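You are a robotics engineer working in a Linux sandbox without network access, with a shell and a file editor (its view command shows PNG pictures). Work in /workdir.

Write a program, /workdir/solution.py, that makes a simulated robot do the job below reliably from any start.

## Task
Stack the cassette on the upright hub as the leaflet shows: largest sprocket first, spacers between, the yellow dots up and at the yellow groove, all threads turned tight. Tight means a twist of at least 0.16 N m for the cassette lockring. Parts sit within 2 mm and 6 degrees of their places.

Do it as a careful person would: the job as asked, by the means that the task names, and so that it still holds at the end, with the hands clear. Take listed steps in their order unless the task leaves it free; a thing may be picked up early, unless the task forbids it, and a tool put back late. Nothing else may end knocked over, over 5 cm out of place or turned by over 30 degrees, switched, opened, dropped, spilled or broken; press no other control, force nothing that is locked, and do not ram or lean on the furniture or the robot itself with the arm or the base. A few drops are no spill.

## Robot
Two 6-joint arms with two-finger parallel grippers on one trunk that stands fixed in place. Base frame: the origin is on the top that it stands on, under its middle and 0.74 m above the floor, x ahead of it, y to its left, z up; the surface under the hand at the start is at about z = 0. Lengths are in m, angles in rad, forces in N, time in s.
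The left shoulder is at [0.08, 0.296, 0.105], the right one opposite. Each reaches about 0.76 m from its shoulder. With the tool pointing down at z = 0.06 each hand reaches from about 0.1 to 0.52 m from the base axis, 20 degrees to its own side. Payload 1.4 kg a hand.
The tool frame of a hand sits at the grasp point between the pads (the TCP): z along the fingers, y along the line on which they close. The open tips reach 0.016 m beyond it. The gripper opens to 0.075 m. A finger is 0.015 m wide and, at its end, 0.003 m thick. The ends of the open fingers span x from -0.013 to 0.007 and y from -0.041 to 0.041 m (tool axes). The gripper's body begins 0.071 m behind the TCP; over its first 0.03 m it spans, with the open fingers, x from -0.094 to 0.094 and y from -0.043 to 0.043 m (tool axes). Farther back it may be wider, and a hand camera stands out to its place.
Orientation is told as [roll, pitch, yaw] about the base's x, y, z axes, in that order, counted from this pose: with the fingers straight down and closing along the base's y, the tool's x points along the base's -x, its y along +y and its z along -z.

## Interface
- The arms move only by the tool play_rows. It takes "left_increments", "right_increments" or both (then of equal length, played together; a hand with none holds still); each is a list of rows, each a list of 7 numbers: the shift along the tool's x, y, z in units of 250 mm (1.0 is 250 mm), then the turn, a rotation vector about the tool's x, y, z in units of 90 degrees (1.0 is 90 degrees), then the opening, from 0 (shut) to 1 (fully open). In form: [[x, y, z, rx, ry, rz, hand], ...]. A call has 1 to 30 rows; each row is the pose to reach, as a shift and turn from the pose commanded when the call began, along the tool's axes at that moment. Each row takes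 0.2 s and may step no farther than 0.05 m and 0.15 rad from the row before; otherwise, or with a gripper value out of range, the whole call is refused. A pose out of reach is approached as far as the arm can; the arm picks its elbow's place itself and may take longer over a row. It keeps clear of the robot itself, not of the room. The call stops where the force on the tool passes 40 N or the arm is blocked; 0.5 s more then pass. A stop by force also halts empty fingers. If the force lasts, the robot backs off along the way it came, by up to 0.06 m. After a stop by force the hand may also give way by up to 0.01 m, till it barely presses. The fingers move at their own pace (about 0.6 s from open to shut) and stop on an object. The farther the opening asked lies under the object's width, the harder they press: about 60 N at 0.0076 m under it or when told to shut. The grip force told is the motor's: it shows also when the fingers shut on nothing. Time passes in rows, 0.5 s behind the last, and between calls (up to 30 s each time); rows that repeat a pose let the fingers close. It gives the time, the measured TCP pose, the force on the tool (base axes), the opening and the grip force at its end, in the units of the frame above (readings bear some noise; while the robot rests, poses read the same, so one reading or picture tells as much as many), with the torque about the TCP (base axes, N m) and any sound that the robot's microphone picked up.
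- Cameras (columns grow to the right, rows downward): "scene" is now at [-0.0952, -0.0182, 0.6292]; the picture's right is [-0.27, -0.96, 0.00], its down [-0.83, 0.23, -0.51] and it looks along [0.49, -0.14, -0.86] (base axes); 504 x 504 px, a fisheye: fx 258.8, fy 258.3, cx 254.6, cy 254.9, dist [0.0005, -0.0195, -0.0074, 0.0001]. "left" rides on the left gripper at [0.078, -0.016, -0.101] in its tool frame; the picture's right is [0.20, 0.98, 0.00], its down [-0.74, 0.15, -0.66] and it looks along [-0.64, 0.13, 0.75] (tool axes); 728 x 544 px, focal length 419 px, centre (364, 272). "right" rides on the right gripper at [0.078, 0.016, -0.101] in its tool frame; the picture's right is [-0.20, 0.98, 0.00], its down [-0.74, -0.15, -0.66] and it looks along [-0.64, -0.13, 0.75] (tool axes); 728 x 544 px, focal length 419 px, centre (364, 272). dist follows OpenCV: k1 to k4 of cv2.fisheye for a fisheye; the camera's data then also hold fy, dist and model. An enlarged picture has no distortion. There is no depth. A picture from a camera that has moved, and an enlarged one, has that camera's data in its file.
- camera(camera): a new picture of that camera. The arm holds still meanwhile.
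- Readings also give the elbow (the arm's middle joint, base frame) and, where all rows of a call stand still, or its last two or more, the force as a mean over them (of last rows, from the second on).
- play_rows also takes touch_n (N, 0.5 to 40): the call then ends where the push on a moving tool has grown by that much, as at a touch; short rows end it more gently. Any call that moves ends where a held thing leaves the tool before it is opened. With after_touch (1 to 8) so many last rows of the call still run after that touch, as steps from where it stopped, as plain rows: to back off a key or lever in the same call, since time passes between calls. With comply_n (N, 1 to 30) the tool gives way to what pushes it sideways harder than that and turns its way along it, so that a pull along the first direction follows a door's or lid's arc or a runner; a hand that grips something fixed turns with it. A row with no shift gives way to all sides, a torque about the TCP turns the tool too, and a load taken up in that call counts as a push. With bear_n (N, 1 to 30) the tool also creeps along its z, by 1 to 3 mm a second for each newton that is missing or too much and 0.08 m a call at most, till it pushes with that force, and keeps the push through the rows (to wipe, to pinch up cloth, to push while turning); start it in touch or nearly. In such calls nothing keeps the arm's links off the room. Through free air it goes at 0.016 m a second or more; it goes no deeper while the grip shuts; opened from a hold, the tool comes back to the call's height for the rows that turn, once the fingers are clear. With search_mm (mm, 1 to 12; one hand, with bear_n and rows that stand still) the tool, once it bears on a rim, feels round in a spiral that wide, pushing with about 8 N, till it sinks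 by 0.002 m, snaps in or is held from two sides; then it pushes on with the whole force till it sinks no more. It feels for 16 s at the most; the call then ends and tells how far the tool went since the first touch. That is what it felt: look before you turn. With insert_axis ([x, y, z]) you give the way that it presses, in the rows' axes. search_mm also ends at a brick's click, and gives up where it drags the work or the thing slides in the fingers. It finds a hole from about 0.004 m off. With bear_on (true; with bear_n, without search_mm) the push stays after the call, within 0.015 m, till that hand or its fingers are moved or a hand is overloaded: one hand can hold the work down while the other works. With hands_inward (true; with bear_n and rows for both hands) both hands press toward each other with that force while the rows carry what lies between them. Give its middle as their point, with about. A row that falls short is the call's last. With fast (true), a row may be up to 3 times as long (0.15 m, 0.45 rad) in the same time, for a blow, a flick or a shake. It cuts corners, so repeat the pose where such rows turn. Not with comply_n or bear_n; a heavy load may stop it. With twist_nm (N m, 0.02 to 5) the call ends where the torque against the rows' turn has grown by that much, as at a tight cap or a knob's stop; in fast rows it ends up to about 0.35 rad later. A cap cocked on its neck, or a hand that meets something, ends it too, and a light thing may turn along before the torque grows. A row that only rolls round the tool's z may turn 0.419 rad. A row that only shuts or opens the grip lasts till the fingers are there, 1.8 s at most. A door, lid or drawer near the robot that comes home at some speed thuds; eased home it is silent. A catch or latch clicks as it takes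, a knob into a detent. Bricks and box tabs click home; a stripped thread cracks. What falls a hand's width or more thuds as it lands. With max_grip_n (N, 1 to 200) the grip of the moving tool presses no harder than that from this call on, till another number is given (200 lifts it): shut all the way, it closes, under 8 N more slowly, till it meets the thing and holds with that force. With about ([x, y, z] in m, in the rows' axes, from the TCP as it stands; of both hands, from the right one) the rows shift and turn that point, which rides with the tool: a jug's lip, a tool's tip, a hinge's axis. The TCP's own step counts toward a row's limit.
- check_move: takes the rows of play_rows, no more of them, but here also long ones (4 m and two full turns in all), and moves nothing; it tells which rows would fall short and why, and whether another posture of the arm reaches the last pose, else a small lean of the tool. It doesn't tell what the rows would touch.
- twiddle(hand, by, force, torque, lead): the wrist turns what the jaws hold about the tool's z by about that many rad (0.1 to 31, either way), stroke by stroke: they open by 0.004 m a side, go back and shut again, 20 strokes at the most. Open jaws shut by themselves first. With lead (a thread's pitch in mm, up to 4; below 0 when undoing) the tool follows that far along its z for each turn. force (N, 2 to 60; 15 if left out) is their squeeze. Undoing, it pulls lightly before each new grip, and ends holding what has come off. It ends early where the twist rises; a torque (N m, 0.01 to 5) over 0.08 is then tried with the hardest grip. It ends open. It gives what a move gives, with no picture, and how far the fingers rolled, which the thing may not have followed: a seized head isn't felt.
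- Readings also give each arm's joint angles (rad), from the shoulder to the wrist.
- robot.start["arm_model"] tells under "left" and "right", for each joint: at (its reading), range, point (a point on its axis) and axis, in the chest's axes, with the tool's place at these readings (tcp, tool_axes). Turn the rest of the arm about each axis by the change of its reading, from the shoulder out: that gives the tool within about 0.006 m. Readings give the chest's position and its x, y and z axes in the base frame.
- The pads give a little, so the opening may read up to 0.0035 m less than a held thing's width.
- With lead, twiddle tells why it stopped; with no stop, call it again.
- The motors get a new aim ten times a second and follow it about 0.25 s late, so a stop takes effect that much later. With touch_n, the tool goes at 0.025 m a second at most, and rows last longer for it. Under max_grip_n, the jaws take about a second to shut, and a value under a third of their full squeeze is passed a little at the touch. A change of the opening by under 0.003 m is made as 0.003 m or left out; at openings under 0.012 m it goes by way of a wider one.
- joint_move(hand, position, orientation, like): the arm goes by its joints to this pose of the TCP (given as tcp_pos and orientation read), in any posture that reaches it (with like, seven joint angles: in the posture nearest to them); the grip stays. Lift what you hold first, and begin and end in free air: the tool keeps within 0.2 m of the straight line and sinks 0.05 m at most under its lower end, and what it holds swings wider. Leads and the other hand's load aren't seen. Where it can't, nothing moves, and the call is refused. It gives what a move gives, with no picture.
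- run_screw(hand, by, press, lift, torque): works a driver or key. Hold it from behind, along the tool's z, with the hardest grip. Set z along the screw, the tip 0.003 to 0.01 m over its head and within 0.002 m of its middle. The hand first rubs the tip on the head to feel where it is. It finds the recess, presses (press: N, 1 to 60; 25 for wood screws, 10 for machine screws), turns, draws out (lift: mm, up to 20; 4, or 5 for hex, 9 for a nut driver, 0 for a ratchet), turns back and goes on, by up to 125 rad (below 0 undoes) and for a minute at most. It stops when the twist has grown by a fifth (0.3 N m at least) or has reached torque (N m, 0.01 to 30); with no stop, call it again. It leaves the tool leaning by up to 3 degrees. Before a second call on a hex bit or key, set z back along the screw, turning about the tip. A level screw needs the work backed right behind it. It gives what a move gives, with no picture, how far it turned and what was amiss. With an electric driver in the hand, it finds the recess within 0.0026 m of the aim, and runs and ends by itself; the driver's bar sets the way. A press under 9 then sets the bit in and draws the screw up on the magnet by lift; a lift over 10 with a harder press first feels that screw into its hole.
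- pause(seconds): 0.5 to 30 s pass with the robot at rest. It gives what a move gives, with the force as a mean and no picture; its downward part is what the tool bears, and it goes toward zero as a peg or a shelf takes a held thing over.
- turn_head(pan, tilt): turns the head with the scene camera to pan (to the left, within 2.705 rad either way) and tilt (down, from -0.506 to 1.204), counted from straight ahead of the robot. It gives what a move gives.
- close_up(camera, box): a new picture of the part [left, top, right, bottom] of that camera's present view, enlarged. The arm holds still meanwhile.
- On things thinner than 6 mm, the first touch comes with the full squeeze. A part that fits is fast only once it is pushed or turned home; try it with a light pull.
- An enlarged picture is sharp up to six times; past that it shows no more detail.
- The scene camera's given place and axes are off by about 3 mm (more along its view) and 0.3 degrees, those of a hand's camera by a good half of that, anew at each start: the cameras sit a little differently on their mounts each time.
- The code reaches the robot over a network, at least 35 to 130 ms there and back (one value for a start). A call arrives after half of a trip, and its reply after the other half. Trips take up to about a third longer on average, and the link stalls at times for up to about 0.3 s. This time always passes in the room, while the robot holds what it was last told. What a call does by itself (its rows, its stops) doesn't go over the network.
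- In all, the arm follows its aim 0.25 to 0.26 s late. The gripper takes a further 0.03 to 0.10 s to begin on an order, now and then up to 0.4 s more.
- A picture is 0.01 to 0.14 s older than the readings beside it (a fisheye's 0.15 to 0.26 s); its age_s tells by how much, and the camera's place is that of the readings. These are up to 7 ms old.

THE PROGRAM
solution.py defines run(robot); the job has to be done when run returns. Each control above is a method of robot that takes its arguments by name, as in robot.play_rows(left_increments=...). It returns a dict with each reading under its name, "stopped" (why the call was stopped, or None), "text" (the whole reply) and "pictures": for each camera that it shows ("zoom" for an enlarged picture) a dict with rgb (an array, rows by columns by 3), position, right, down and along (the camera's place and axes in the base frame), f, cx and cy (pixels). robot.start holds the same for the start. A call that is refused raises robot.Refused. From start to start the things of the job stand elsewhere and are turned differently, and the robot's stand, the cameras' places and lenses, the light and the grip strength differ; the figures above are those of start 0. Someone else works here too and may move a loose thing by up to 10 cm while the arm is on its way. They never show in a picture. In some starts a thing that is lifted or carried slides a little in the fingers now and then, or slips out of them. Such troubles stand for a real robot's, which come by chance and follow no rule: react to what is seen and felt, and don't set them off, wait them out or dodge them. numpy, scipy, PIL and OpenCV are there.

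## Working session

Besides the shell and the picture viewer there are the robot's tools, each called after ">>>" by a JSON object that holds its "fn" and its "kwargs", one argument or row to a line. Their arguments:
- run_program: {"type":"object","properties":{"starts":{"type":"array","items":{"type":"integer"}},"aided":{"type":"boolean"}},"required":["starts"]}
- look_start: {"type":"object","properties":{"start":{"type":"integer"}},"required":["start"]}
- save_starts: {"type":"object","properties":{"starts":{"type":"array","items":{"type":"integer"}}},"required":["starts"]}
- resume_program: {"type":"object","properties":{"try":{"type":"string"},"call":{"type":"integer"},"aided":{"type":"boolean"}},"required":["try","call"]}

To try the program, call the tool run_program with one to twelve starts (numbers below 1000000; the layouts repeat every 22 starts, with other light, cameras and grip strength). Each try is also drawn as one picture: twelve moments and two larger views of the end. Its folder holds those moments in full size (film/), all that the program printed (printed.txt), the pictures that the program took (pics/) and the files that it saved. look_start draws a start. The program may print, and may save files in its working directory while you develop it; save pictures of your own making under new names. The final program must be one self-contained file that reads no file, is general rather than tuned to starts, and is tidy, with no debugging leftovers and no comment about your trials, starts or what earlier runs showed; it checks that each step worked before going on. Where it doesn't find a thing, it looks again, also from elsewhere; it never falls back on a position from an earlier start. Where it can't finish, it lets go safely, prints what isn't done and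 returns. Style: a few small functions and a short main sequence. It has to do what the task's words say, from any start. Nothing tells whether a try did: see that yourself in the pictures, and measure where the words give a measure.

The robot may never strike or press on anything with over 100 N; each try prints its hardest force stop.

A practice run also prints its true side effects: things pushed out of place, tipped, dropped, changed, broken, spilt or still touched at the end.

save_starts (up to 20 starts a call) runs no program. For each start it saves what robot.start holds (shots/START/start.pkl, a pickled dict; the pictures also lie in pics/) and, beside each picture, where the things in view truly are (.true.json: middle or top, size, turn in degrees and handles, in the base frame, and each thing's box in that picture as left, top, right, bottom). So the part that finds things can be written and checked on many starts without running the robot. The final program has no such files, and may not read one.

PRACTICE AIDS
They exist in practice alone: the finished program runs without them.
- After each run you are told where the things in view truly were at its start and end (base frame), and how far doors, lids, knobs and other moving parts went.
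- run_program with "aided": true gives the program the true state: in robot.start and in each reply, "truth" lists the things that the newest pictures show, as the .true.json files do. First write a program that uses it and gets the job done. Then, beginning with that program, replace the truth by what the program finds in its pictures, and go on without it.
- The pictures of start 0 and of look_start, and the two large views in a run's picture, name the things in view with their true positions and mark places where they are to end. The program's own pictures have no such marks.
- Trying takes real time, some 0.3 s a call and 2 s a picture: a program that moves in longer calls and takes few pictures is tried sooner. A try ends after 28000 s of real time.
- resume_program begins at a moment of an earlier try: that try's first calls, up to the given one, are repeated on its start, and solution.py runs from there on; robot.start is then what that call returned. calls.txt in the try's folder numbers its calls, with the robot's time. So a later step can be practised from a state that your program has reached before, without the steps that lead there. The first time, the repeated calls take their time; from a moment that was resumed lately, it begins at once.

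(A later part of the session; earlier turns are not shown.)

```bash
cd /workdir; cat src/e_survey.py src/f_bench.py src/g_plan.py
```

```text
# ---------------------------------------------------------------- the bench, seen from the head

CELL = 0.004
GROUND = np.stack(np.meshgrid(np.arange(-0.12, 0.76, CELL), np.arange(-1.04, 0.72, CELL), 0, indexing="ij"), -1)[:, :, 0]


def colours(view, height):
    """Maps of the bench at that height: where it shows mat, wood, paper and yellow."""
    spots = view.pixels(GROUND + height * Z)
    rgb = sample(view.smooth, spots) * view.shows(spots)[..., None]
    total = rgb.sum(-1) + 0.02
    red, green, blue = np.moveaxis(rgb, -1, 0) / total
    mat = green - red > 0.035
    return {"mat": mat, "wood": (red - green > 0.03) & (red - green < 0.2) & (green - blue > 0.045),
            "paper": (total > 1.7 * np.median(total[mat])) & (abs(red - blue) < 0.09) & ~mat,
            "yellow": (np.minimum(red, green) - blue) * total}


def find_plank(wood, half, open_end=0.0):
    """The pose of the wooden rectangle with these half sizes, and how well it fits.

    That much of its far end may be hidden."""
    span = np.arange(-60, 61) * CELL
    spots = np.stack(np.meshgrid(span, span, 0, indexing="ij"), -1)[:, :, 0]
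    found = []
    for angle in np.radians(np.arange(-50, 50, 1.5)):
        local = apply(turn(Z, -angle), spots)
        out = (abs(local[..., :2]) - half).max(-1)
        shown = local[..., 0] < half[0] - open_end if open_end else True
        border = shown * np.clip(-out / CELL * 2, -1, 1) * (abs(out) < 0.014)
        pattern = border / abs(border).sum() + 0.5 * (out < 0) / (out < 0).sum()
        score = cv2.filter2D(wood.astype(np.float32), -1, pattern.astype(np.float32), borderType=cv2.BORDER_CONSTANT)
        best = np.unravel_index(score.argmax(), score.shape)
        found.append((pose(GROUND[best]) @ turn(Z, angle), score[best]))
    return max(found, key=lambda candidate: candidate[1])


def yellow_spots(view, count=8):
    """Places where the hub may stand: thin yellow marks at the height of its groove."""
    yellow = colours(view, HUB_HEIGHT - 0.018)["yellow"]
    ridge = ndimage.gaussian_filter(yellow, 1) - ndimage.maximum_filter(ndimage.minimum_filter(yellow, 4), 8)
    ridge[(ridge < ndimage.maximum_filter(ridge, 9)) | (GROUND[..., 0] < 0.12)] = -1
    return GROUND.reshape(-1, 3)[np.argsort(-ridge.ravel())[:count]] + (0.016, 0, HUB_HEIGHT)


class Clutter:
    """Whatever else stands on the bench: leaflets that lean back, and things up to a hand's width high."""

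    def __init__(self, view, known):
        low = colours(view, 0.05)
        other = ~low["mat"] & ~low["wood"] & (GROUND[..., 0] > 0.2)
        paper = colours(view, 0)["paper"] & (GROUND[..., 0] > 0.2)
        eye = view.place[:3, 3]
        for mask, level_of_map in ((other, 0.05), (paper, 0)):
            heights = (np.arange(0, 0.19, 0.015) - level_of_map) / (eye[2] - level_of_map)
            spots = GROUND[mask] + level_of_map * Z
            sight = spots[:, None] + heights[:, None] * (eye - spots)[:, None]
            sight = np.concatenate([sight, np.full(sight.shape[:2] + (1,), 0.02)], -1)
            mask[mask] = np.min([solid.gap(sight) for solid in known], 0) > 0
        paper = ndimage.binary_opening(paper, iterations=2)
        behind = np.cumsum(np.maximum.accumulate(paper), 0) * CELL
        height = np.maximum(0.11 * ndimage.binary_opening(other, iterations=2), np.minimum(1.9 * behind, 0.28))
        filled = height[::2, ::2, None] > np.arange(0.004, 0.45, 2 * CELL)
        self.distance = ndimage.distance_transform_edt(~filled) * 2 * CELL - CELL

    def gap(self, balls):
        cells = np.moveaxis((balls[..., :3] - GROUND[0, 0] - 0.004 * Z) / (2 * CELL), -1, 0)
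        return (ndimage.map_coordinates(self.distance, cells, order=1, mode="nearest") - balls[..., 3]).min(-1)


class Bench:
    """Where the things are and how far the work has got."""

    def __init__(self, robot):
        self.robot = robot
        self.hub = self.rack = self.board = self.clutter = self.picture = None
        self.parts = cassette()
        self.racked, self.stacked = [part for part in self.parts if part.peg is None], []
        self.arms = left, right = Arm(robot, "left", self.obstacles), Arm(robot, "right", self.obstacles)
        left.other, right.other = right, left

    def slot(self, part):
        """The pose that a sprocket has in the rack with its dot at the top."""
        place = [(3 - TEETH.index(part.teeth)) * SLOT_PITCH, 0, RACK_FLOOR + part.radius - 0.0003]
        return self.rack @ pose(place) @ turn(Y, -np.pi / 2)

    def note_racked(self, part, T):
        """Takes the rack's place and a sprocket's roll from that sprocket's pose."""
        part.rolled = -np.arctan2(T[2, 1], T[2, 0])
        self.rack = turn(Z, np.arctan2(-T[1, 2], -T[0, 2]))
        self.rack = moved(self.rack, T[:3, 3] - self.slot(part)[:3, 3])

    def things(self):
        solids = [("hub", post(self.hub[:3, 3], 0.0175, 0, HUB_HEIGHT)),
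                  ("flange", post(self.hub[:3, 3], 0.035, 0, HUB_HEIGHT + SHOULDER - 0.006)),
                  ("foot", Solid(lifted(self.hub, -HUB_HEIGHT), [0.055, 0.055, 0.01])),
                  ("rack", Solid(self.rack, [*RACK_HALF, 0.028])), ("board", Solid(self.board, [*BOARD_HALF, 0.03]))]
        solids += [(part.name, part.disc(self.slot(part))) for part in self.racked]
        return solids + [("hub", part.disc(lifted(self.hub, part.seat))) for part in self.stacked if part.teeth]

    def obstacles(self):
        room = [("room", Solid(pose(place), [9, 9, 9])) for place in (-9 * Z, 9.7 * X, 9.82 * Y)]
        if self.clutter is None:
            return room + [("unknown", Solid(pose(0.63 * X), [0.5, 9, 0.18]))]
        return room + [("clutter", self.clutter)] + self.things()

    def look(self, point=None, size=None):
        """A picture from the head, enlarged to a square of that size round the point."""
        if point is None:
            self.picture = self.robot.camera(camera="scene")["pictures"]["scene"]
            return View(self.picture)
        return View(enlarge(self.robot, "scene", self.picture, camera_pose(self.picture), point, size))

    def find_hub(self, view):
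        for spot in yellow_spots(view):
            close, model = self.look(spot, 0.19), hub_model()
            fit = close.fit(model, close.slide(model, pose(spot) @ turn(Z, np.pi), 0.025), [0.01] * 3 + [0.001] * 3)
            fit = close.fit(model, close.at_height(fit.place, HUB_HEIGHT), [0.01, 0.01, 0.0001, 0.001, 0.001, 0.003])
            if fit.share > 0.55:
                return fit.place
        return None

    def survey(self):
        """Finds hub, rack and board, turning the head if need be."""
        self.arms[0].park()
        self.arms[1].park(OUT_OF_SIGHT)
        for pan in (-0.3, -0.8, 0.2):
            self.robot.turn_head(pan=pan, tilt=1.0)
            self.robot.pause(seconds=0.5)
            view = self.look()
            wood = colours(view, 0.012)["wood"]
            (rack, rack_match), (board, board_match) = find_plank(wood, RACK_HALF, 0.06), find_plank(wood, BOARD_HALF)
            self.hub = self.find_hub(view) if self.hub is None else self.hub
            if self.hub is not None and rack_match > 0.6 and board_match > 0.6:
                self.rack, self.board = rack, board
                self.clutter = Clutter(view, [solid for _, solid in self.things()])
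                return
        raise Trouble("hub, rack and board were not all found")


# ---------------------------------------------------------------- choosing grips (tool poses in a part's frame)

ENOUGH_ROOM, LEAST_ROOM = 0.02, 0.005
PINCH_DEPTH, PINCH_OPENING = 0.014, 0.02
STEP = np.radians(5)
ANGLES, SKEWS, SLOT_LEANS = STEP * np.arange(-26, 27), 3 * STEP * np.arange(-7, 8), (0, 0.12, -0.12)
LEANS, AROUND = np.radians([15, 20, 25, 30, 35, 40]), np.radians(np.arange(-180, 180, 10))
HOVER = 0.024


def least_room(arm, poses, width, near):
    return np.minimum(arm.room(arm.inverse(np.array(poses)), width, [near]).min(0), ENOUGH_ROOM)


def worth(room):
    return np.where(room > LEAST_ROOM, room, -1)


def best(values):
    return np.unravel_index(values.argmax(), values.shape)


def pinch(part, angle, skew, side):
    """A grip on a sprocket's faces; the hand comes from angle, and the tips lie skew farther round the rim."""
    back, across = polar(1, angle), np.multiply.outer(side, Z)
    axes = np.stack([np.cross(back, across), across, -back], -1)
    return pose(polar(part.radius - PINCH_DEPTH, angle + skew) + 0.016 * back, axes)


def drawn_back(part, grip):
    """The pose in which the fingers of a pinch have just left the sprocket."""
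    way = unit((grip @ pose(0.016 * Z))[..., :3, 3] * (1, 1, 0))
    corner = apply(grip, np.array([(0.007, 0, 0.016), (-0.005, 0, 0.016), (-0.02, 0, 0), (-0.04, 0, -0.025)]))
    ahead = (corner * way[..., None, :]).sum(-1)
    inside = np.maximum((part.radius + 0.012) ** 2 - (corner**2).sum(-1) + ahead**2, 0)
    return moved(grip, way * (np.sqrt(inside) - ahead * (inside > 0)).max(-1)[..., None])


def out_of_slot(part, lean, share=1.0):
    """Lifts a sprocket, in its slot's axes, by that share of the way out; leaning it lets the wrist reach higher."""
    bottom = -part.radius * X
    return pose(bottom + np.multiply.outer(share, 0.021 * X)) @ turn(Y, lean * np.square(share)) @ pose(-bottom)


def room_to_lift(arm, part, slot, grips):
    """For each of the leans."""
    return np.array([least_room(arm, [slot @ out_of_slot(part, lean) @ grips], PLATE, part.name) - 0.03 * abs(lean)
                     for lean in SLOT_LEANS])


def pinch_rooms(bench, arm, part):
    """All pinches (by skew, side and angle) and the room that they leave in the slot, on the way out and at the hub."""
    skew, side, angle = np.meshgrid(SKEWS, (1, -1), ANGLES, indexing="ij")
    grips, slot, low = pinch(part, angle, skew, side), bench.slot(part), lifted(bench.hub, part.seat + 0.005)
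    away = drawn_back(part, grips)
    in_slot = least_room(arm, [slot @ grips, slot @ away], PINCH_OPENING, part.name)
    at_hub = least_room(arm, [lifted(bench.hub, 0.015) @ grips, low @ grips, low @ away], 0.006, "hub")
    return grips, in_slot, np.minimum(in_slot, room_to_lift(arm, part, slot, grips).max(0)), at_hub


def plan_pinch(bench, part):
    """The next thing to do with a sprocket in the rack: an arm, a pinch in the slot's axes and a turn.

    With no turn the sprocket goes to the hub. Else it has to be turned in its slot first, since no
    hand can both take it out and put it on with the dot at the groove."""
    rooms = [(arm, *pinch_rooms(bench, arm, part)) for arm in bench.arms]
    rolls = np.subtract.outer(ANGLES, ANGLES) - part.rolled
    effort = np.where(abs(rolls) > STEP / 2, 0.005 + 0.003 * abs(rolls), 0) + 0.003 * SKEWS[:, None, None, None] ** 2
    ways = []
    for arm, grips, _, out, at_hub in rooms:
        value = worth(np.minimum(out[..., :, None], at_hub[..., None, :])) - effort
        ways.append((value.max(), arm, grips[best(value)[:3]], rolls[best(value)[2:]]))
    value, arm, grip, needed = max(ways, key=lambda way: way[0])
    if value < -0.5:
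        raise Trouble(f"no hand can take {part.name} from the rack to the hub")
    return (arm, grip, 0) if abs(needed) <= STEP / 2 else plan_roll(part, rooms, needed)


def plan_roll(part, rooms, needed):
    strokes = []
    for (arm, grips, in_slot, _, _), steps in itertools.product(rooms, range(1, int(abs(needed) / STEP) + 2)):
        room = np.lib.stride_tricks.sliding_window_view(in_slot, steps + 1, -1).min(-1)
        angle = min(steps * STEP, abs(needed))
        value = 30 * (worth(room) - 0.001 * SKEWS[:, None, None] ** 2) + angle / abs(needed)
        skew, side, first = best(value)
        strokes.append((value.max(), arm, grips[skew, side, first + steps * (needed < 0)], np.sign(needed) * angle))
    value, arm, grip, angle = max(strokes, key=lambda stroke: stroke[0])
    if value < 0:
        raise Trouble(f"no hand can turn {part.name} in its slot")
    return arm, grip, angle


def edge_grip(angle, lean, below):
    """A grip across a flat part's rim with the fingers' lower corners, which reach that far below its middle."""
    lean = np.asarray(lean, float)
    inward = np.minimum(below / np.tan(2 * lean), 0.004)
    touch = np.stack([0.006 - below * np.sin(lean) - inward * np.cos(lean), 0 * lean,
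                      0.015 - below * np.cos(lean) + inward * np.sin(lean)], -1)
    return turn(Z, angle) @ turn(Y, -lean) @ DOWN @ pose(-touch)


def edge_grips(part):
    """By lean and angle: across two teeth of a sprocket, or beside the rib that carries a ring."""
    below = 0.0025 if part.seat < -0.006 else 0.002
    if not part.teeth:
        return edge_grip(AROUND[abs(np.sin(AROUND)) < 0.8], LEANS[:, None], below)
    tips = polar(part.radius, np.pi / 2 + np.arange(part.teeth) * 2 * np.pi / part.teeth)
    across = np.roll(tips, part.teeth // 2, 0)
    first, second = np.r_[tips, across], np.r_[across, tips]
    x, y, _ = (first - second).T
    return pose((first + second) / 2) @ edge_grip(np.arctan2(-x, y), LEANS[:, None], below)


def wide_enough(part):
    return min(2 * part.radius + 0.014, FULL_OPENING)


def plan_edge_grip(bench, part):
    """An arm, its grip at the board, and how far a ring is best turned on the way to the hub."""
    grips, peg = edge_grips(part), bench.board @ part.peg
    turns = turn(Z, [0] if part.teeth else AROUND)
    ways = []
    for arm in bench.arms:
        at_peg = least_room(arm, [peg @ grips, lifted(peg, 0.03) @ grips], wide_enough(part), "board")
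        at_hub = least_room(arm, [lifted(bench.hub, height) @ turns[:, None, None] @ grips
                                  for height in (HOVER + 0.006, part.seat)], wide_enough(part), "hub")
        value = worth(np.minimum(at_peg, at_hub)) + 0.2 * (at_peg + at_hub) - 0.03 * abs(LEANS[:, None] - LEANS[2])
        wrist = sum(norm(arm.inverse(T @ grips)[..., 4:], axis=-1) for T in (peg, bench.hub @ turns[:, None, None]))
        value -= 0.001 * wrist
        ways.append((value.max(), arm, grips[best(value)[1:]], turns[best(value)[0]]))
    value, arm, grip, turned = max(ways, key=lambda way: way[0])
    if value < -0.5:
        raise Trouble(f"no hand can take {part.name} from the board to the hub")
    return arm, grip, turned
```

```bash
cd /workdir; cat src/h_rack.py src/i_hub.py; cat dev.py; cat solution.py; cat build.py
```

```text
# ---------------------------------------------------------------- calibrating an arm

def direction(azimuth, elevation):
    return polar(np.cos(elevation), np.array(azimuth)) + np.sin(elevation) * Z


def fitted_error(arm, hub, sightings):
    def misses(error):
        tools = [links(arm.base + error[6:], q + error[:6])[-1] for q, _, _ in sightings]
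        return np.concatenate([weight @ untwist(inv(tool @ seen) @ hub) for tool, (_, seen, weight) in zip(tools, sightings)]
                              + [error / ERROR_SPREAD])
    return optimize.least_squares(misses, arm.error, x_scale=ERROR_SPREAD, loss="soft_l1").x


def calibrate(bench, arm):
    """Finds the arm's errors from three looks at the hub, so that it has the hub where the head sees it."""
    middle, sightings = bench.hub[:3, 3] - 0.01 * Z, []
    home = np.arctan2(*(arm.base - middle)[1::-1])
    for azimuth, elevation in ((0, 0.9), (0.9, 0.6), (-0.9, 0.6), (0, 0.5), (0.5, 1.0), (-0.5, 1.0)):
        arm.travel(arm.vantage(middle, direction(home + azimuth, elevation), 0.17))
        view = arm.look(middle, 0.09 if sightings else 0.14)
        fit = view.find(cap_model(), hub_model(), bench.hub, 0.03, [0.008] * 3 + [0.03 if sightings else 0.08] * 3)
        if fit.share > 0.5:
            doubt = inv(fit.firmness) + np.diag(np.square([0.0005] * 3 + [0.012] * 3))
            sightings.append((joints(arm.base, arm.reading), inv(arm.tool) @ fit.place, inv(np.linalg.cholesky(doubt))))
            arm.error = fitted_error(arm, bench.hub, sightings)
        if len(sightings) == 3:
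            return
    raise Trouble(f"the {arm.hand} camera does not find the hub")


# ---------------------------------------------------------------- taking a sprocket from the rack

def spot_racked(bench, arm, part, guess, near):
    """The pose of a sprocket in its slot, seen from close to the tool pose near; None if it is not there."""
    arm.travel(arm.vantage(guess[:3, 3], bench.rack[:3, :3] @ (-0.5, 0, 1), 0.1 + 1.6 * part.radius, near), FULL_OPENING)
    view = arm.look(guess[:3, 3], 2 * part.radius + 0.04)
    fit = view.find(part.mark, sprocket_model(part.teeth, guess[2, :3]), guess, 0.02, [0.006] * 3 + [0.03, 0.03, 0.08])
    return fit.place if fit.share > 0.52 else None


def pinch_racked(arm, part, slot, grip):
    """Gives the slot's pose as the hand has felt it."""
    arm.travel(slot @ drawn_back(part, grip), PINCH_OPENING)
    arm.move(slot @ grip, 0.012, rest=1)
    arm.settle(slot @ grip, 0.0012)
    arm.grip(0)
    arm.relax()
    return arm.tool @ inv(grip)


def roll_in_slot(arm, part, slot, grip, angle):
    """Turns a pinched sprocket just clear of the slot's floor, and lets it stand again."""
    down = slot @ turn(Z, angle)
    arm.follow([*lifted(slot, 0.005) @ turn(Z, np.linspace(0, angle, int(abs(angle) / 0.1) + 2)) @ grip] + [down @ grip] * 2)
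    arm.grip(PINCH_OPENING)
    arm.move(down @ drawn_back(part, grip), 0.012)
    part.rolled += angle


def lift_from_slot(bench, arm, part, slot, grip):
    lean = SLOT_LEANS[room_to_lift(arm, part, slot, grip).argmax()]
    arm.follow(slot @ out_of_slot(part, lean, np.arange(1, 6) / 5) @ grip)
    arm.settle(slot @ out_of_slot(part, lean) @ grip, 0.002)
    bench.racked.remove(part)


def fetch_racked(bench, part):
    """Gives the arm that holds the sprocket, and its grip."""
    for _ in range(8):
        arm, grip, angle = plan_pinch(bench, part)
        arm.other.park()
        expected = bench.slot(part) @ turn(Z, part.rolled)
        seen = spot_racked(bench, arm, part, expected, bench.slot(part) @ drawn_back(part, grip))
        if seen is None:
            continue
        bench.note_racked(part, seen)
        if norm(untwist(inv(expected) @ seen) / [0.02, 0.02, 0.02, 0.1, 0.1, 0.06]) > 1:
            continue
        slot = pinch_racked(arm, part, seen @ turn(Z, -part.rolled), grip)
        if not angle:
            lift_from_slot(bench, arm, part, slot, grip)
            return arm, turn(Z, -part.rolled) @ grip
        roll_in_slot(arm, part, slot, grip, angle)
    raise Trouble(f"{part.name} could not be taken from the rack")


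# ---------------------------------------------------------------- taking a part from the board

def spot_pegged(arm, part, guess, reach):
    view = arm.look(guess[:3, 3], 2 * part.radius + 2 * reach)
    fit = view.find(part.mark, part.model, guess, reach, [reach / 4] * 3 + [0.03, 0.03, 0.06])
    return fit.place if fit.share > 0.5 else None


def fetch_pegged(bench, part):
    """Gives the arm that holds the part, and its grip."""
    for _ in range(4):
        arm, grip, turned = plan_edge_grip(bench, part)
        arm.other.park()
        peg = bench.board @ part.peg
        arm.travel(lifted(peg, 0.03) @ grip, wide_enough(part))
        seen = spot_pegged(arm, part, peg, 0.022)
        if seen is None:
            continue
        bench.board = moved(bench.board, seen[:3, 3] - peg[:3, 3])
        arm.follow([*line(arm.aim, lifted(seen, 0.008) @ grip, 0.01), *line(lifted(seen, 0.008) @ grip, seen @ grip, 0.004)])
        arm.settle(seen @ grip)
        arm.grip(0)
        arm.relax()
        arm.move(lifted(arm.aim, 0.03), 0.008)
        if abs(arm.width + 0.001 - 2 * part.radius) < 0.003:
            return arm, turned @ grip
    raise Trouble(f"{part.name} could not be taken from the board")


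# ---------------------------------------------------------------- putting a part on the hub

PUSH = 0.006


def wiggle(arm, grip, goal, radius, dither, circles):
    """Takes the held part to goal while it circles and turns to and fro, since it sticks under a plain push."""
    share = np.arange(1, 10 * circles + 1) / (10 * circles)
    start, angle = arm.aim @ inv(grip), 2 * np.pi * circles * share
    way = start @ twist(np.outer(np.minimum(share * circles, 1), untwist(inv(start) @ goal)))
    radii = radius * np.sqrt(abs(np.sin(np.pi * share)))
    arm.follow(way @ pose(polar(radii, angle)) @ turn(Z, dither * np.sin(2 * angle)) @ grip)


def slip_on(arm, hub, grip, start, depth):
    """Works the held part down the hub from the height start to depth; gives the height that it got to."""
    arm.move(lifted(hub, start) @ grip, 0.006, rest=1)
    arm.settle(lifted(hub, start) @ grip, 0.001)
    sag = inv(arm.tool @ inv(grip)) @ arm.aim @ inv(grip)
    height, stuck = start, 0
    while height > depth and stuck < 3:
        goal = lifted(hub, min(height, start - 0.004) - PUSH) @ sag
        wiggle(arm, grip, goal, 0.001 * (1 + stuck), 0.025 + 0.012 * stuck, 1 + stuck)
        before, height = height, (inv(hub) @ arm.tool @ inv(grip))[2, 3]
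        stuck = 0 if height < before - 0.002 else stuck + 1
    return height


def seen_pinch(bench, arm, part, grip, height):
    """The grip as the head sees it, with the sprocket known to be at that height."""
    guess = arm.tool @ inv(grip)
    view = bench.look(guess[:3, 3], 2 * part.radius + 0.03)
    fit = view.find(part.model, part.model, guess, 0.012, [0.002] * 3 + [0.03, 0.03, 0.02])
    if fit.share < 0.35:
        raise Trouble(f"{part.name} is not seen in the hand")
    return inv(view.at_height(fit.place, height)) @ arm.tool


def put_on_pinched(bench, arm, part, grip):
    arm.travel(lifted(bench.hub, 0.015) @ grip)
    height = (arm.tool @ inv(grip))[2, 3]
    for _ in range(4):
        grip = seen_pinch(bench, arm, part, grip, height)
        if slip_on(arm, bench.hub, grip, 0.005, part.seat + 0.0055) < -0.0045:
            break
        height = HUB_HEIGHT + 0.0012
    else:
        raise Trouble(f"{part.name} does not go on the hub")
    held = level(arm.tool @ inv(grip))
    arm.follow(lifted(held, np.array([0.002, 0.004, 0.004])) @ grip, 0.012)
    arm.move(lifted(held, 0.004) @ drawn_back(part, grip), 0.006)


def line_up(bench, arm, part, grip):
    """The hub's pose and the grip, as the hand's camera sees them from just above the hub."""
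    arm.travel(lifted(bench.hub, HOVER + max(part.seat, 0) * 3) @ grip)
    view = arm.look(bench.hub[:3, 3] + 0.012 * Z, 0.075)
    held = view.find(part.mark, part.model, arm.tool @ inv(grip), 0.005, [0.002] * 3 + [0.04, 0.04, 0.06])
    hub = view.find(cap_model(), hub_model(-part.seat), bench.hub, 0.012, [0.004] * 3 + [0.01] * 3)
    if held.share < 0.35 or hub.share < 0.35:
        raise Trouble(f"{part.name} is not seen over the hub")
    return hub.place, inv(held.place) @ arm.tool


def put_on_by_edge(bench, arm, part, grip):
    hub, grip = line_up(bench, arm, part, grip)
    slip_on(arm, hub, grip, 0.005, part.seat + 0.002)
    arm.relax()
    arm.grip(arm.width + 0.008)
    arm.move(lifted(arm.aim, 0.012 - part.seat), 0.008)


def find_stacked(bench, part):
    """How the part lies on the hub, in the hub's frame; None if it is not seen there."""
    guess = lifted(bench.hub, part.seat)
    view = bench.look(guess[:3, 3], 2 * part.radius + 0.05)
    fit = view.find(part.mark, part.model, guess, 0.02, [0.002] * 3 + [0.08, 0.08, 0.02])
    sight = (fit.place[:3, 3] - view.place[:3, 3])
    on_axis = moved(fit.place, sight * ((bench.hub - fit.place)[:2, 3] @ sight[:2]) / (sight[:2] @ sight[:2]))
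    return inv(bench.hub) @ on_axis if fit.share > 0.35 else None


def stack(bench, part):
    fetch, put_on = (fetch_racked, put_on_pinched) if part.peg is None else (fetch_pegged, put_on_by_edge)
    arm, grip = fetch(bench, part)
    arm.load = carried(inv(grip), part.balls())
    put_on(bench, arm, part, grip)
    arm.load = arm.load[:0]
    bench.stacked.append(part)
    arm.park()
    return find_stacked(bench, part)


def prepare(bench):
    for arm in bench.arms:
        arm.rise()
    bench.survey()
    for arm in bench.arms[::-1]:
        arm.other.park()
        calibrate(bench, arm)
"""dev harness: logging, overlays, checkpoints"""
import sys; sys.path.insert(0,'/workdir')
import main,pickle,time,os,glob,inspect
from main import *
np.set_printoptions(precision=2,suppress=True,linewidth=220)
class S: n=0;t=0;pic=0;truth={};keep=True;t0=time.time()
def note(*a): print(f'[{S.n} {S.t:.0f}s {time.time()-S.t0:.0f}r]',*a,file=open('log.txt','a'))
def mm(T): 
    v=untwist(T);return f'{(v[:3]*1000).round(1)} {np.degrees(v[3:]).round(1)}'
class Rec:
    def __init__(s,robot): s.r=robot;s.start=robot.start;s.Refused=robot.Refused;s.see(robot.start)
    def see(s,r):
        for t in r.get('truth',[]) or []: S.truth[t.get('name')]=t
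    def __getattr__(s,name):
        if name.startswith('__'): raise AttributeError(name)
        f=getattr(s.r,name)
        def g(**k):
            r=f(**k);S.n+=1;S.t=r.get('time',S.t);s.see(r)
            snd=[l for l in r['text'].split('\n') if 'sound' in l or 'heard' in l]
            if r.get('stopped') or snd: note('  !!',name,r.get('stopped'),snd)
            return r
        return g
    def __reduce__(s): return (int,())
_fit=View.fit
def overlay(view,model,Ts):
    im=cv2.cvtColor(view.picture['rgb'],cv2.COLOR_RGB2BGR).copy()
    for T,c in zip(Ts,((255,128,0),(0,0,255))):
        for name,e in model:
            for u,v in view.outline(e,T)[1].clip(-999,3000): cv2.circle(im,(int(round(u*8)),int(round(v*8))),6,c,-1,cv2.LINE_AA,3)
    return im
def report(self,model,guess,f):
    g=guess.reshape(-1,4,4);g=g[len(g)//2]
    who=inspect.stack()[2].function;S.pic+=1
    note(f'f{S.pic:03d}',who,'share',round(f.share,2),'off',mm(inv(g)@f.place),'at',(f.place[:3,3]*1000).round(1))
    cv2.imwrite(f'f{S.pic:03d}_{who}.jpg',overlay(self,model,[g,f.place]),[1,90])
    if S.keep: pickle.dump((dict(self.picture,rgb=cv2.imencode('.png',self.picture['rgb'])[1]),self.place,guess,f.place),open(f'f{S.pic:03d}.pkl','wb'))
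def fit(self,model,guess,*a,**k):
    f=_fit(self,model,guess,*a,**k)
    if not S.inside: report(self,model,guess,f)
    return f
def find(self,mark,model,guess,*a,**k):
    S.inside=True;f=_find(self,mark,model,guess,*a,**k);S.inside=False
    report(self,model,guess,f)
    return f
_find=View.find;S.inside=False
View.fit=fit;View.find=find
def state(a,msg=''):
    note(msg,a.hand,'P',(a.tool[:3,3]*1000).round(1),'lag',((a.tool[:3,3]-a.aim[:3,3])*1000).round(1),np.degrees(untwist(a.tool@inv(a.aim))[3:]).round(1),'F',a.reply[a.hand+'_wrist_force'],'w',round(a.width*1000,1),a.reply[a.hand+'_gripper_force'])
import copyreg,types
def checkpoint(name,bench,**extra):
    ms=[(p.model,p.mark) for p in bench.parts]
    for p in bench.parts: p.model=p.mark=None
    pickle.dump((S.n,S.pic,bench,extra),open(f'ck_{name}.pkl','wb'));note('CHECKPOINT',name,'call',S.n)
    for p,m in zip(bench.parts,ms): p.model,p.mark=m
def restore(robot,run,name):
    path=glob.glob(f'/workdir/runs/{run}*/ck_{name}.pkl')[0]
    S.n,S.pic,bench,extra=pickle.load(open(path,'rb'));bench.robot=robot
    for a in bench.arms: a.robot=robot
    for p,q in zip(bench.parts,cassette()): p.model,p.mark,p.seat,p.peg=q.model,q.mark,q.seat,q.peg
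    return bench,extra
def spy(name):
    if not hasattr(main,name): return
    f=getattr(main,name)
    def g(*a,**k):
        t=time.time();r=f(*a,**k)
        if name=='plan_pinch':
            arm,grip,angle=r;back=-grip[:3,2];tip=(grip@pose(0.016*Z))[:3,3]
            note('plan',a[1].teeth,arm.hand,'from',round(np.degrees(np.arctan2(back[1],back[0]))),'tip',round(np.degrees(np.arctan2(tip[1],tip[0]))),'side',round(grip[2,1]),'turn',round(np.degrees(angle)),'rolled',round(np.degrees(a[1].rolled),1),round(time.time()-t,1))
        elif name=='plan_edge_grip':
            arm,grip,T=r;note('plan',a[1].name,arm.hand,'lean',round(np.degrees(np.arccos(-grip[2,2]))),'head',round(np.degrees(np.arctan2(grip[1,2],grip[0,2]))),'turn',round(np.degrees(heading(T))),round(time.time()-t,1))
        elif name=='slip_on': S.hub=a[1];note('slip_on ->',round(r*1000,1),'depth',round(a[4]*1000,1))
        elif name=='wiggle':
            arm,grip=a[:2];hub=inspect.stack()[1].frame.f_locals.get('hub')
            if hub is not None: note('  wiggle',a[3:],'part',mm(inv(hub)@arm.tool@inv(grip)),'aim',mm(inv(hub)@arm.aim@inv(grip)),'F',arm.reply[arm.hand+'_wrist_force'],'w',round(arm.width*1000,1))
        elif name=='find_stacked': note('STACKED',a[1].name,None if r is None else mm(lifted(r,-a[1].seat)))
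        elif name=='calibrate': note('error',a[1].hand,np.degrees(a[1].error[:6]),a[1].error[6:]*1000)
        elif name=='seen_pinch': note('grip change',mm(a[3]@inv(r)))
        else:
            for x in list(a)+(list(r) if isinstance(r,tuple) else []):
                if isinstance(x,Arm): state(x,name)
        return r
    setattr(main,name,g);globals()[name]=g
for n in ('plan_pinch','pinch_racked','roll_in_slot','lift_from_slot','plan_edge_grip','slip_on','wiggle','find_stacked','calibrate','seen_pinch','fetch_pegged'): spy(n)

_play=Arm.play
def play(self,poses,*a,**k):
    r=_play(self,poses,*a,**k)
    if S.verbose: state(self,'   '+inspect.stack()[2].function+'/'+inspect.stack()[3].function)
    return r
Arm.play=play;S.verbose=False
import sys; sys.path.insert(0,'/workdir')
from dev import *
def run(robot):
    robot=Rec(robot)
    bench=Bench(robot);prepare(bench)
    for i,part in enumerate(bench.parts[:5]):
        checkpoint(str(i),bench)
        r=stack(bench,part)
        if r is None or abs(r[2,3]-part.seat)>0.0025: break
    checkpoint('end',bench)
import glob
open('/workdir/main.py','w').write(''.join(open(f).read() for f in sorted(glob.glob('/workdir/src/*.py'))))
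```

```bash
cd /workdir; python3 build.py; python3 -c "import main"
```

```text
(no output)
```

>>> {"fn": "run_program", "kwargs": {
  "starts": [0,16]
}}

```text
start 0: the program ran to its end; ended at 379 s after 173 calls; force stops 0; side effects: none; picture: runs/031_start0/film.png
truly, at the start (base frame, m): thirty six tooth sprocket middle [0.486, 0.287, 0.086], turned 95.0 degrees; thirty two tooth sprocket middle [0.448, 0.283, 0.078], turned 95.0 degrees; sprocket spacer middle [0.42, -0.158, 0.027], turned -95.0 degrees; twenty eight tooth sprocket middle [0.41, 0.28, 0.07], turned 95.0 degrees; sprocket spacer middle [0.414, -0.229, 0.027], turned -95.0 degrees; twenty four tooth sprocket middle [0.372, 0.277, 0.062], turned 95.0 degrees; sprocket spacer middle [0.408, -0.301, 0.027], turned -95.0 degrees; twenty one tooth sprocket middle [0.333, 0.274, 0.056], turned 95.0 degrees; sprocket spacer middle [0.402, -0.373, 0.027], turned -95.0 degrees; eighteen tooth sprocket middle [0.295, 0.27, 0.05], turned 95.0 degrees; sixteen tooth sprocket middle [0.257, 0.267, 0.046], turned 95.0 degrees; fourteen tooth sprocket middle [0.273, -0.086, 0.025], turned -95.0 degrees; sprocket spacer middle [0.341, -0.26, 0.027], turned -95.0 degrees; twelve tooth sprocket middle [0.266, -0.175, 0.025], turned -95.0 degrees; sprocket spacer middle [0.335, -0.331, 0.027], turned -95.0 degrees; eleven tooth sprocket middle [0.259, -0.26, 0.026], turned -95.0 degrees
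truly, at the end (base frame, m): thirty six tooth sprocket middle [0.31, 0.065, 0.126], turned -89.0 degrees; thirty two tooth sprocket middle [0.31, 0.065, 0.13], turned -89.0 degrees; twenty eight tooth sprocket middle [0.31, 0.065, 0.134], turned -90.0 degrees; twenty four tooth sprocket middle [0.372, 0.277, 0.062], turned 95.0 degrees; twenty one tooth sprocket middle [0.333, 0.274, 0.057], turned 95.0 degrees; eighteen tooth sprocket middle [0.295, 0.271, 0.051], turned 95.0 degrees; sixteen tooth sprocket middle [0.257, 0.267, 0.047], turned 95.0 degrees; fourteen tooth sprocket middle [0.273, -0.086, 0.025], turned -95.0 degrees; twelve tooth sprocket middle [0.266, -0.175, 0.025], turned -95.0 degrees; eleven tooth sprocket middle [0.259, -0.26, 0.026], turned -95.0 degrees; cassette lockring middle [0.252, -0.345, 0.025], turned -95.0 degrees

start 16: the program crashed; ended at 387 s after 173 calls; force stops 0; side effects: cs cog is still touched; picture: runs/031_start16/film.png
truly, at the start (base frame, m): thirty six tooth sprocket middle [0.382, -0.173, 0.086], turned 102.0 degrees; thirty two tooth sprocket middle [0.345, -0.181, 0.078], turned 102.0 degrees; twenty eight tooth sprocket middle [0.307, -0.189, 0.07], turned 102.0 degrees; twenty four tooth sprocket middle [0.27, -0.197, 0.062], turned 102.0 degrees; twenty one tooth sprocket middle [0.232, -0.206, 0.056], turned 102.0 degrees; eighteen tooth sprocket middle [0.195, -0.214, 0.05], turned 102.0 degrees; sixteen tooth sprocket middle [0.158, -0.222, 0.046], turned 102.0 degrees; fourteen tooth sprocket middle [0.129, -0.539, 0.025], turned -115.0 degrees; twelve tooth sprocket middle [0.091, -0.621, 0.025], turned -115.0 degrees; cassette lockring middle [0.02, -0.775, 0.025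], turned -115.0 degrees; pedal leaflet middle [0.549, 0.275, 0.133], turned -90.0 degrees; sprocket board middle [0.269, -0.197, 0.014], turned -78.0 degrees; red pedal body middle [0.375, 0.525, 0.06], turned -90.0 degrees; amber reflector middle [0.3, 0.077, 0.039], turned -90.0 degrees; left pedal board middle [0.28, 0.525, 0.021], turned -90.0 degrees; red pedal body middle [0.375, 0.025, 0.06], turned -90.0 degrees
truly, at the end (base frame, m): thirty six tooth sprocket middle [0.26, -0.435, 0.126], turned -89.0 degrees; sprocket spacer middle [0.272, -0.592, 0.027], turned -115.0 degrees; thirty two tooth sprocket middle [0.26, -0.435, 0.13], turned -89.0 degrees; sprocket spacer middle [0.241, -0.657, 0.027], turned -115.0 degrees; twenty eight tooth sprocket middle [0.262, -0.436, 0.172], turned -90.0 degrees; twenty four tooth sprocket middle [0.27, -0.197, 0.062], turned 102.0 degrees; twenty one tooth sprocket middle [0.232, -0.206, 0.057], turned 102.0 degrees; eighteen tooth sprocket middle [0.195, -0.214, 0.051], turned 102.0 degrees; sixteen tooth sprocket middle [0.158, -0.222, 0.047], turned 102.0 degrees; sprocket spacer middle [0.26, -0.435, 0.132], turned -81.0 degrees; eleven tooth sprocket middle [0.055, -0.698, 0.026], turned -115.0 degrees; cassette lockring middle [0.02, -0.775, 0.025], turned -115.0 degrees; spacer board middle [0.139, -0.689, 0.015], turned -115.0 degrees; cassette leaflet middle [0.491, -0.65, 0.133], turned -105.0 degrees; sprocket board middle [0.269, -0.197, 0.014], turned -78.0 degrees
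Traceback (most recent call last):
  File "solution.py", line 8, in run
    r=stack(bench,part)
  File "/workdir/main.py", line 1158, in stack
    put_on(bench, arm, part, grip)
    ~~~~~~^^^^^^^^^^^^^^^^^^^^^^^^
  File "/workdir/main.py", line 1114, in put_on_pinched
    grip = seen_pinch(bench, arm, part, grip, height)
  File "/workdir/dev.py", line 65, in g
    t=time.time();r=f(*a,**k)
                    ~^^^^^^^^
  File "/workdir/main.py", line 1106, in seen_pinch
    raise Trouble(f"{part.name} is not seen in the hand")
main.Trouble: the 28 tooth sprocket is not seen in the hand
```

```bash
cd /workdir; ls runs | tail -3
```

```text
030_start16
031_start0
031_start16
```

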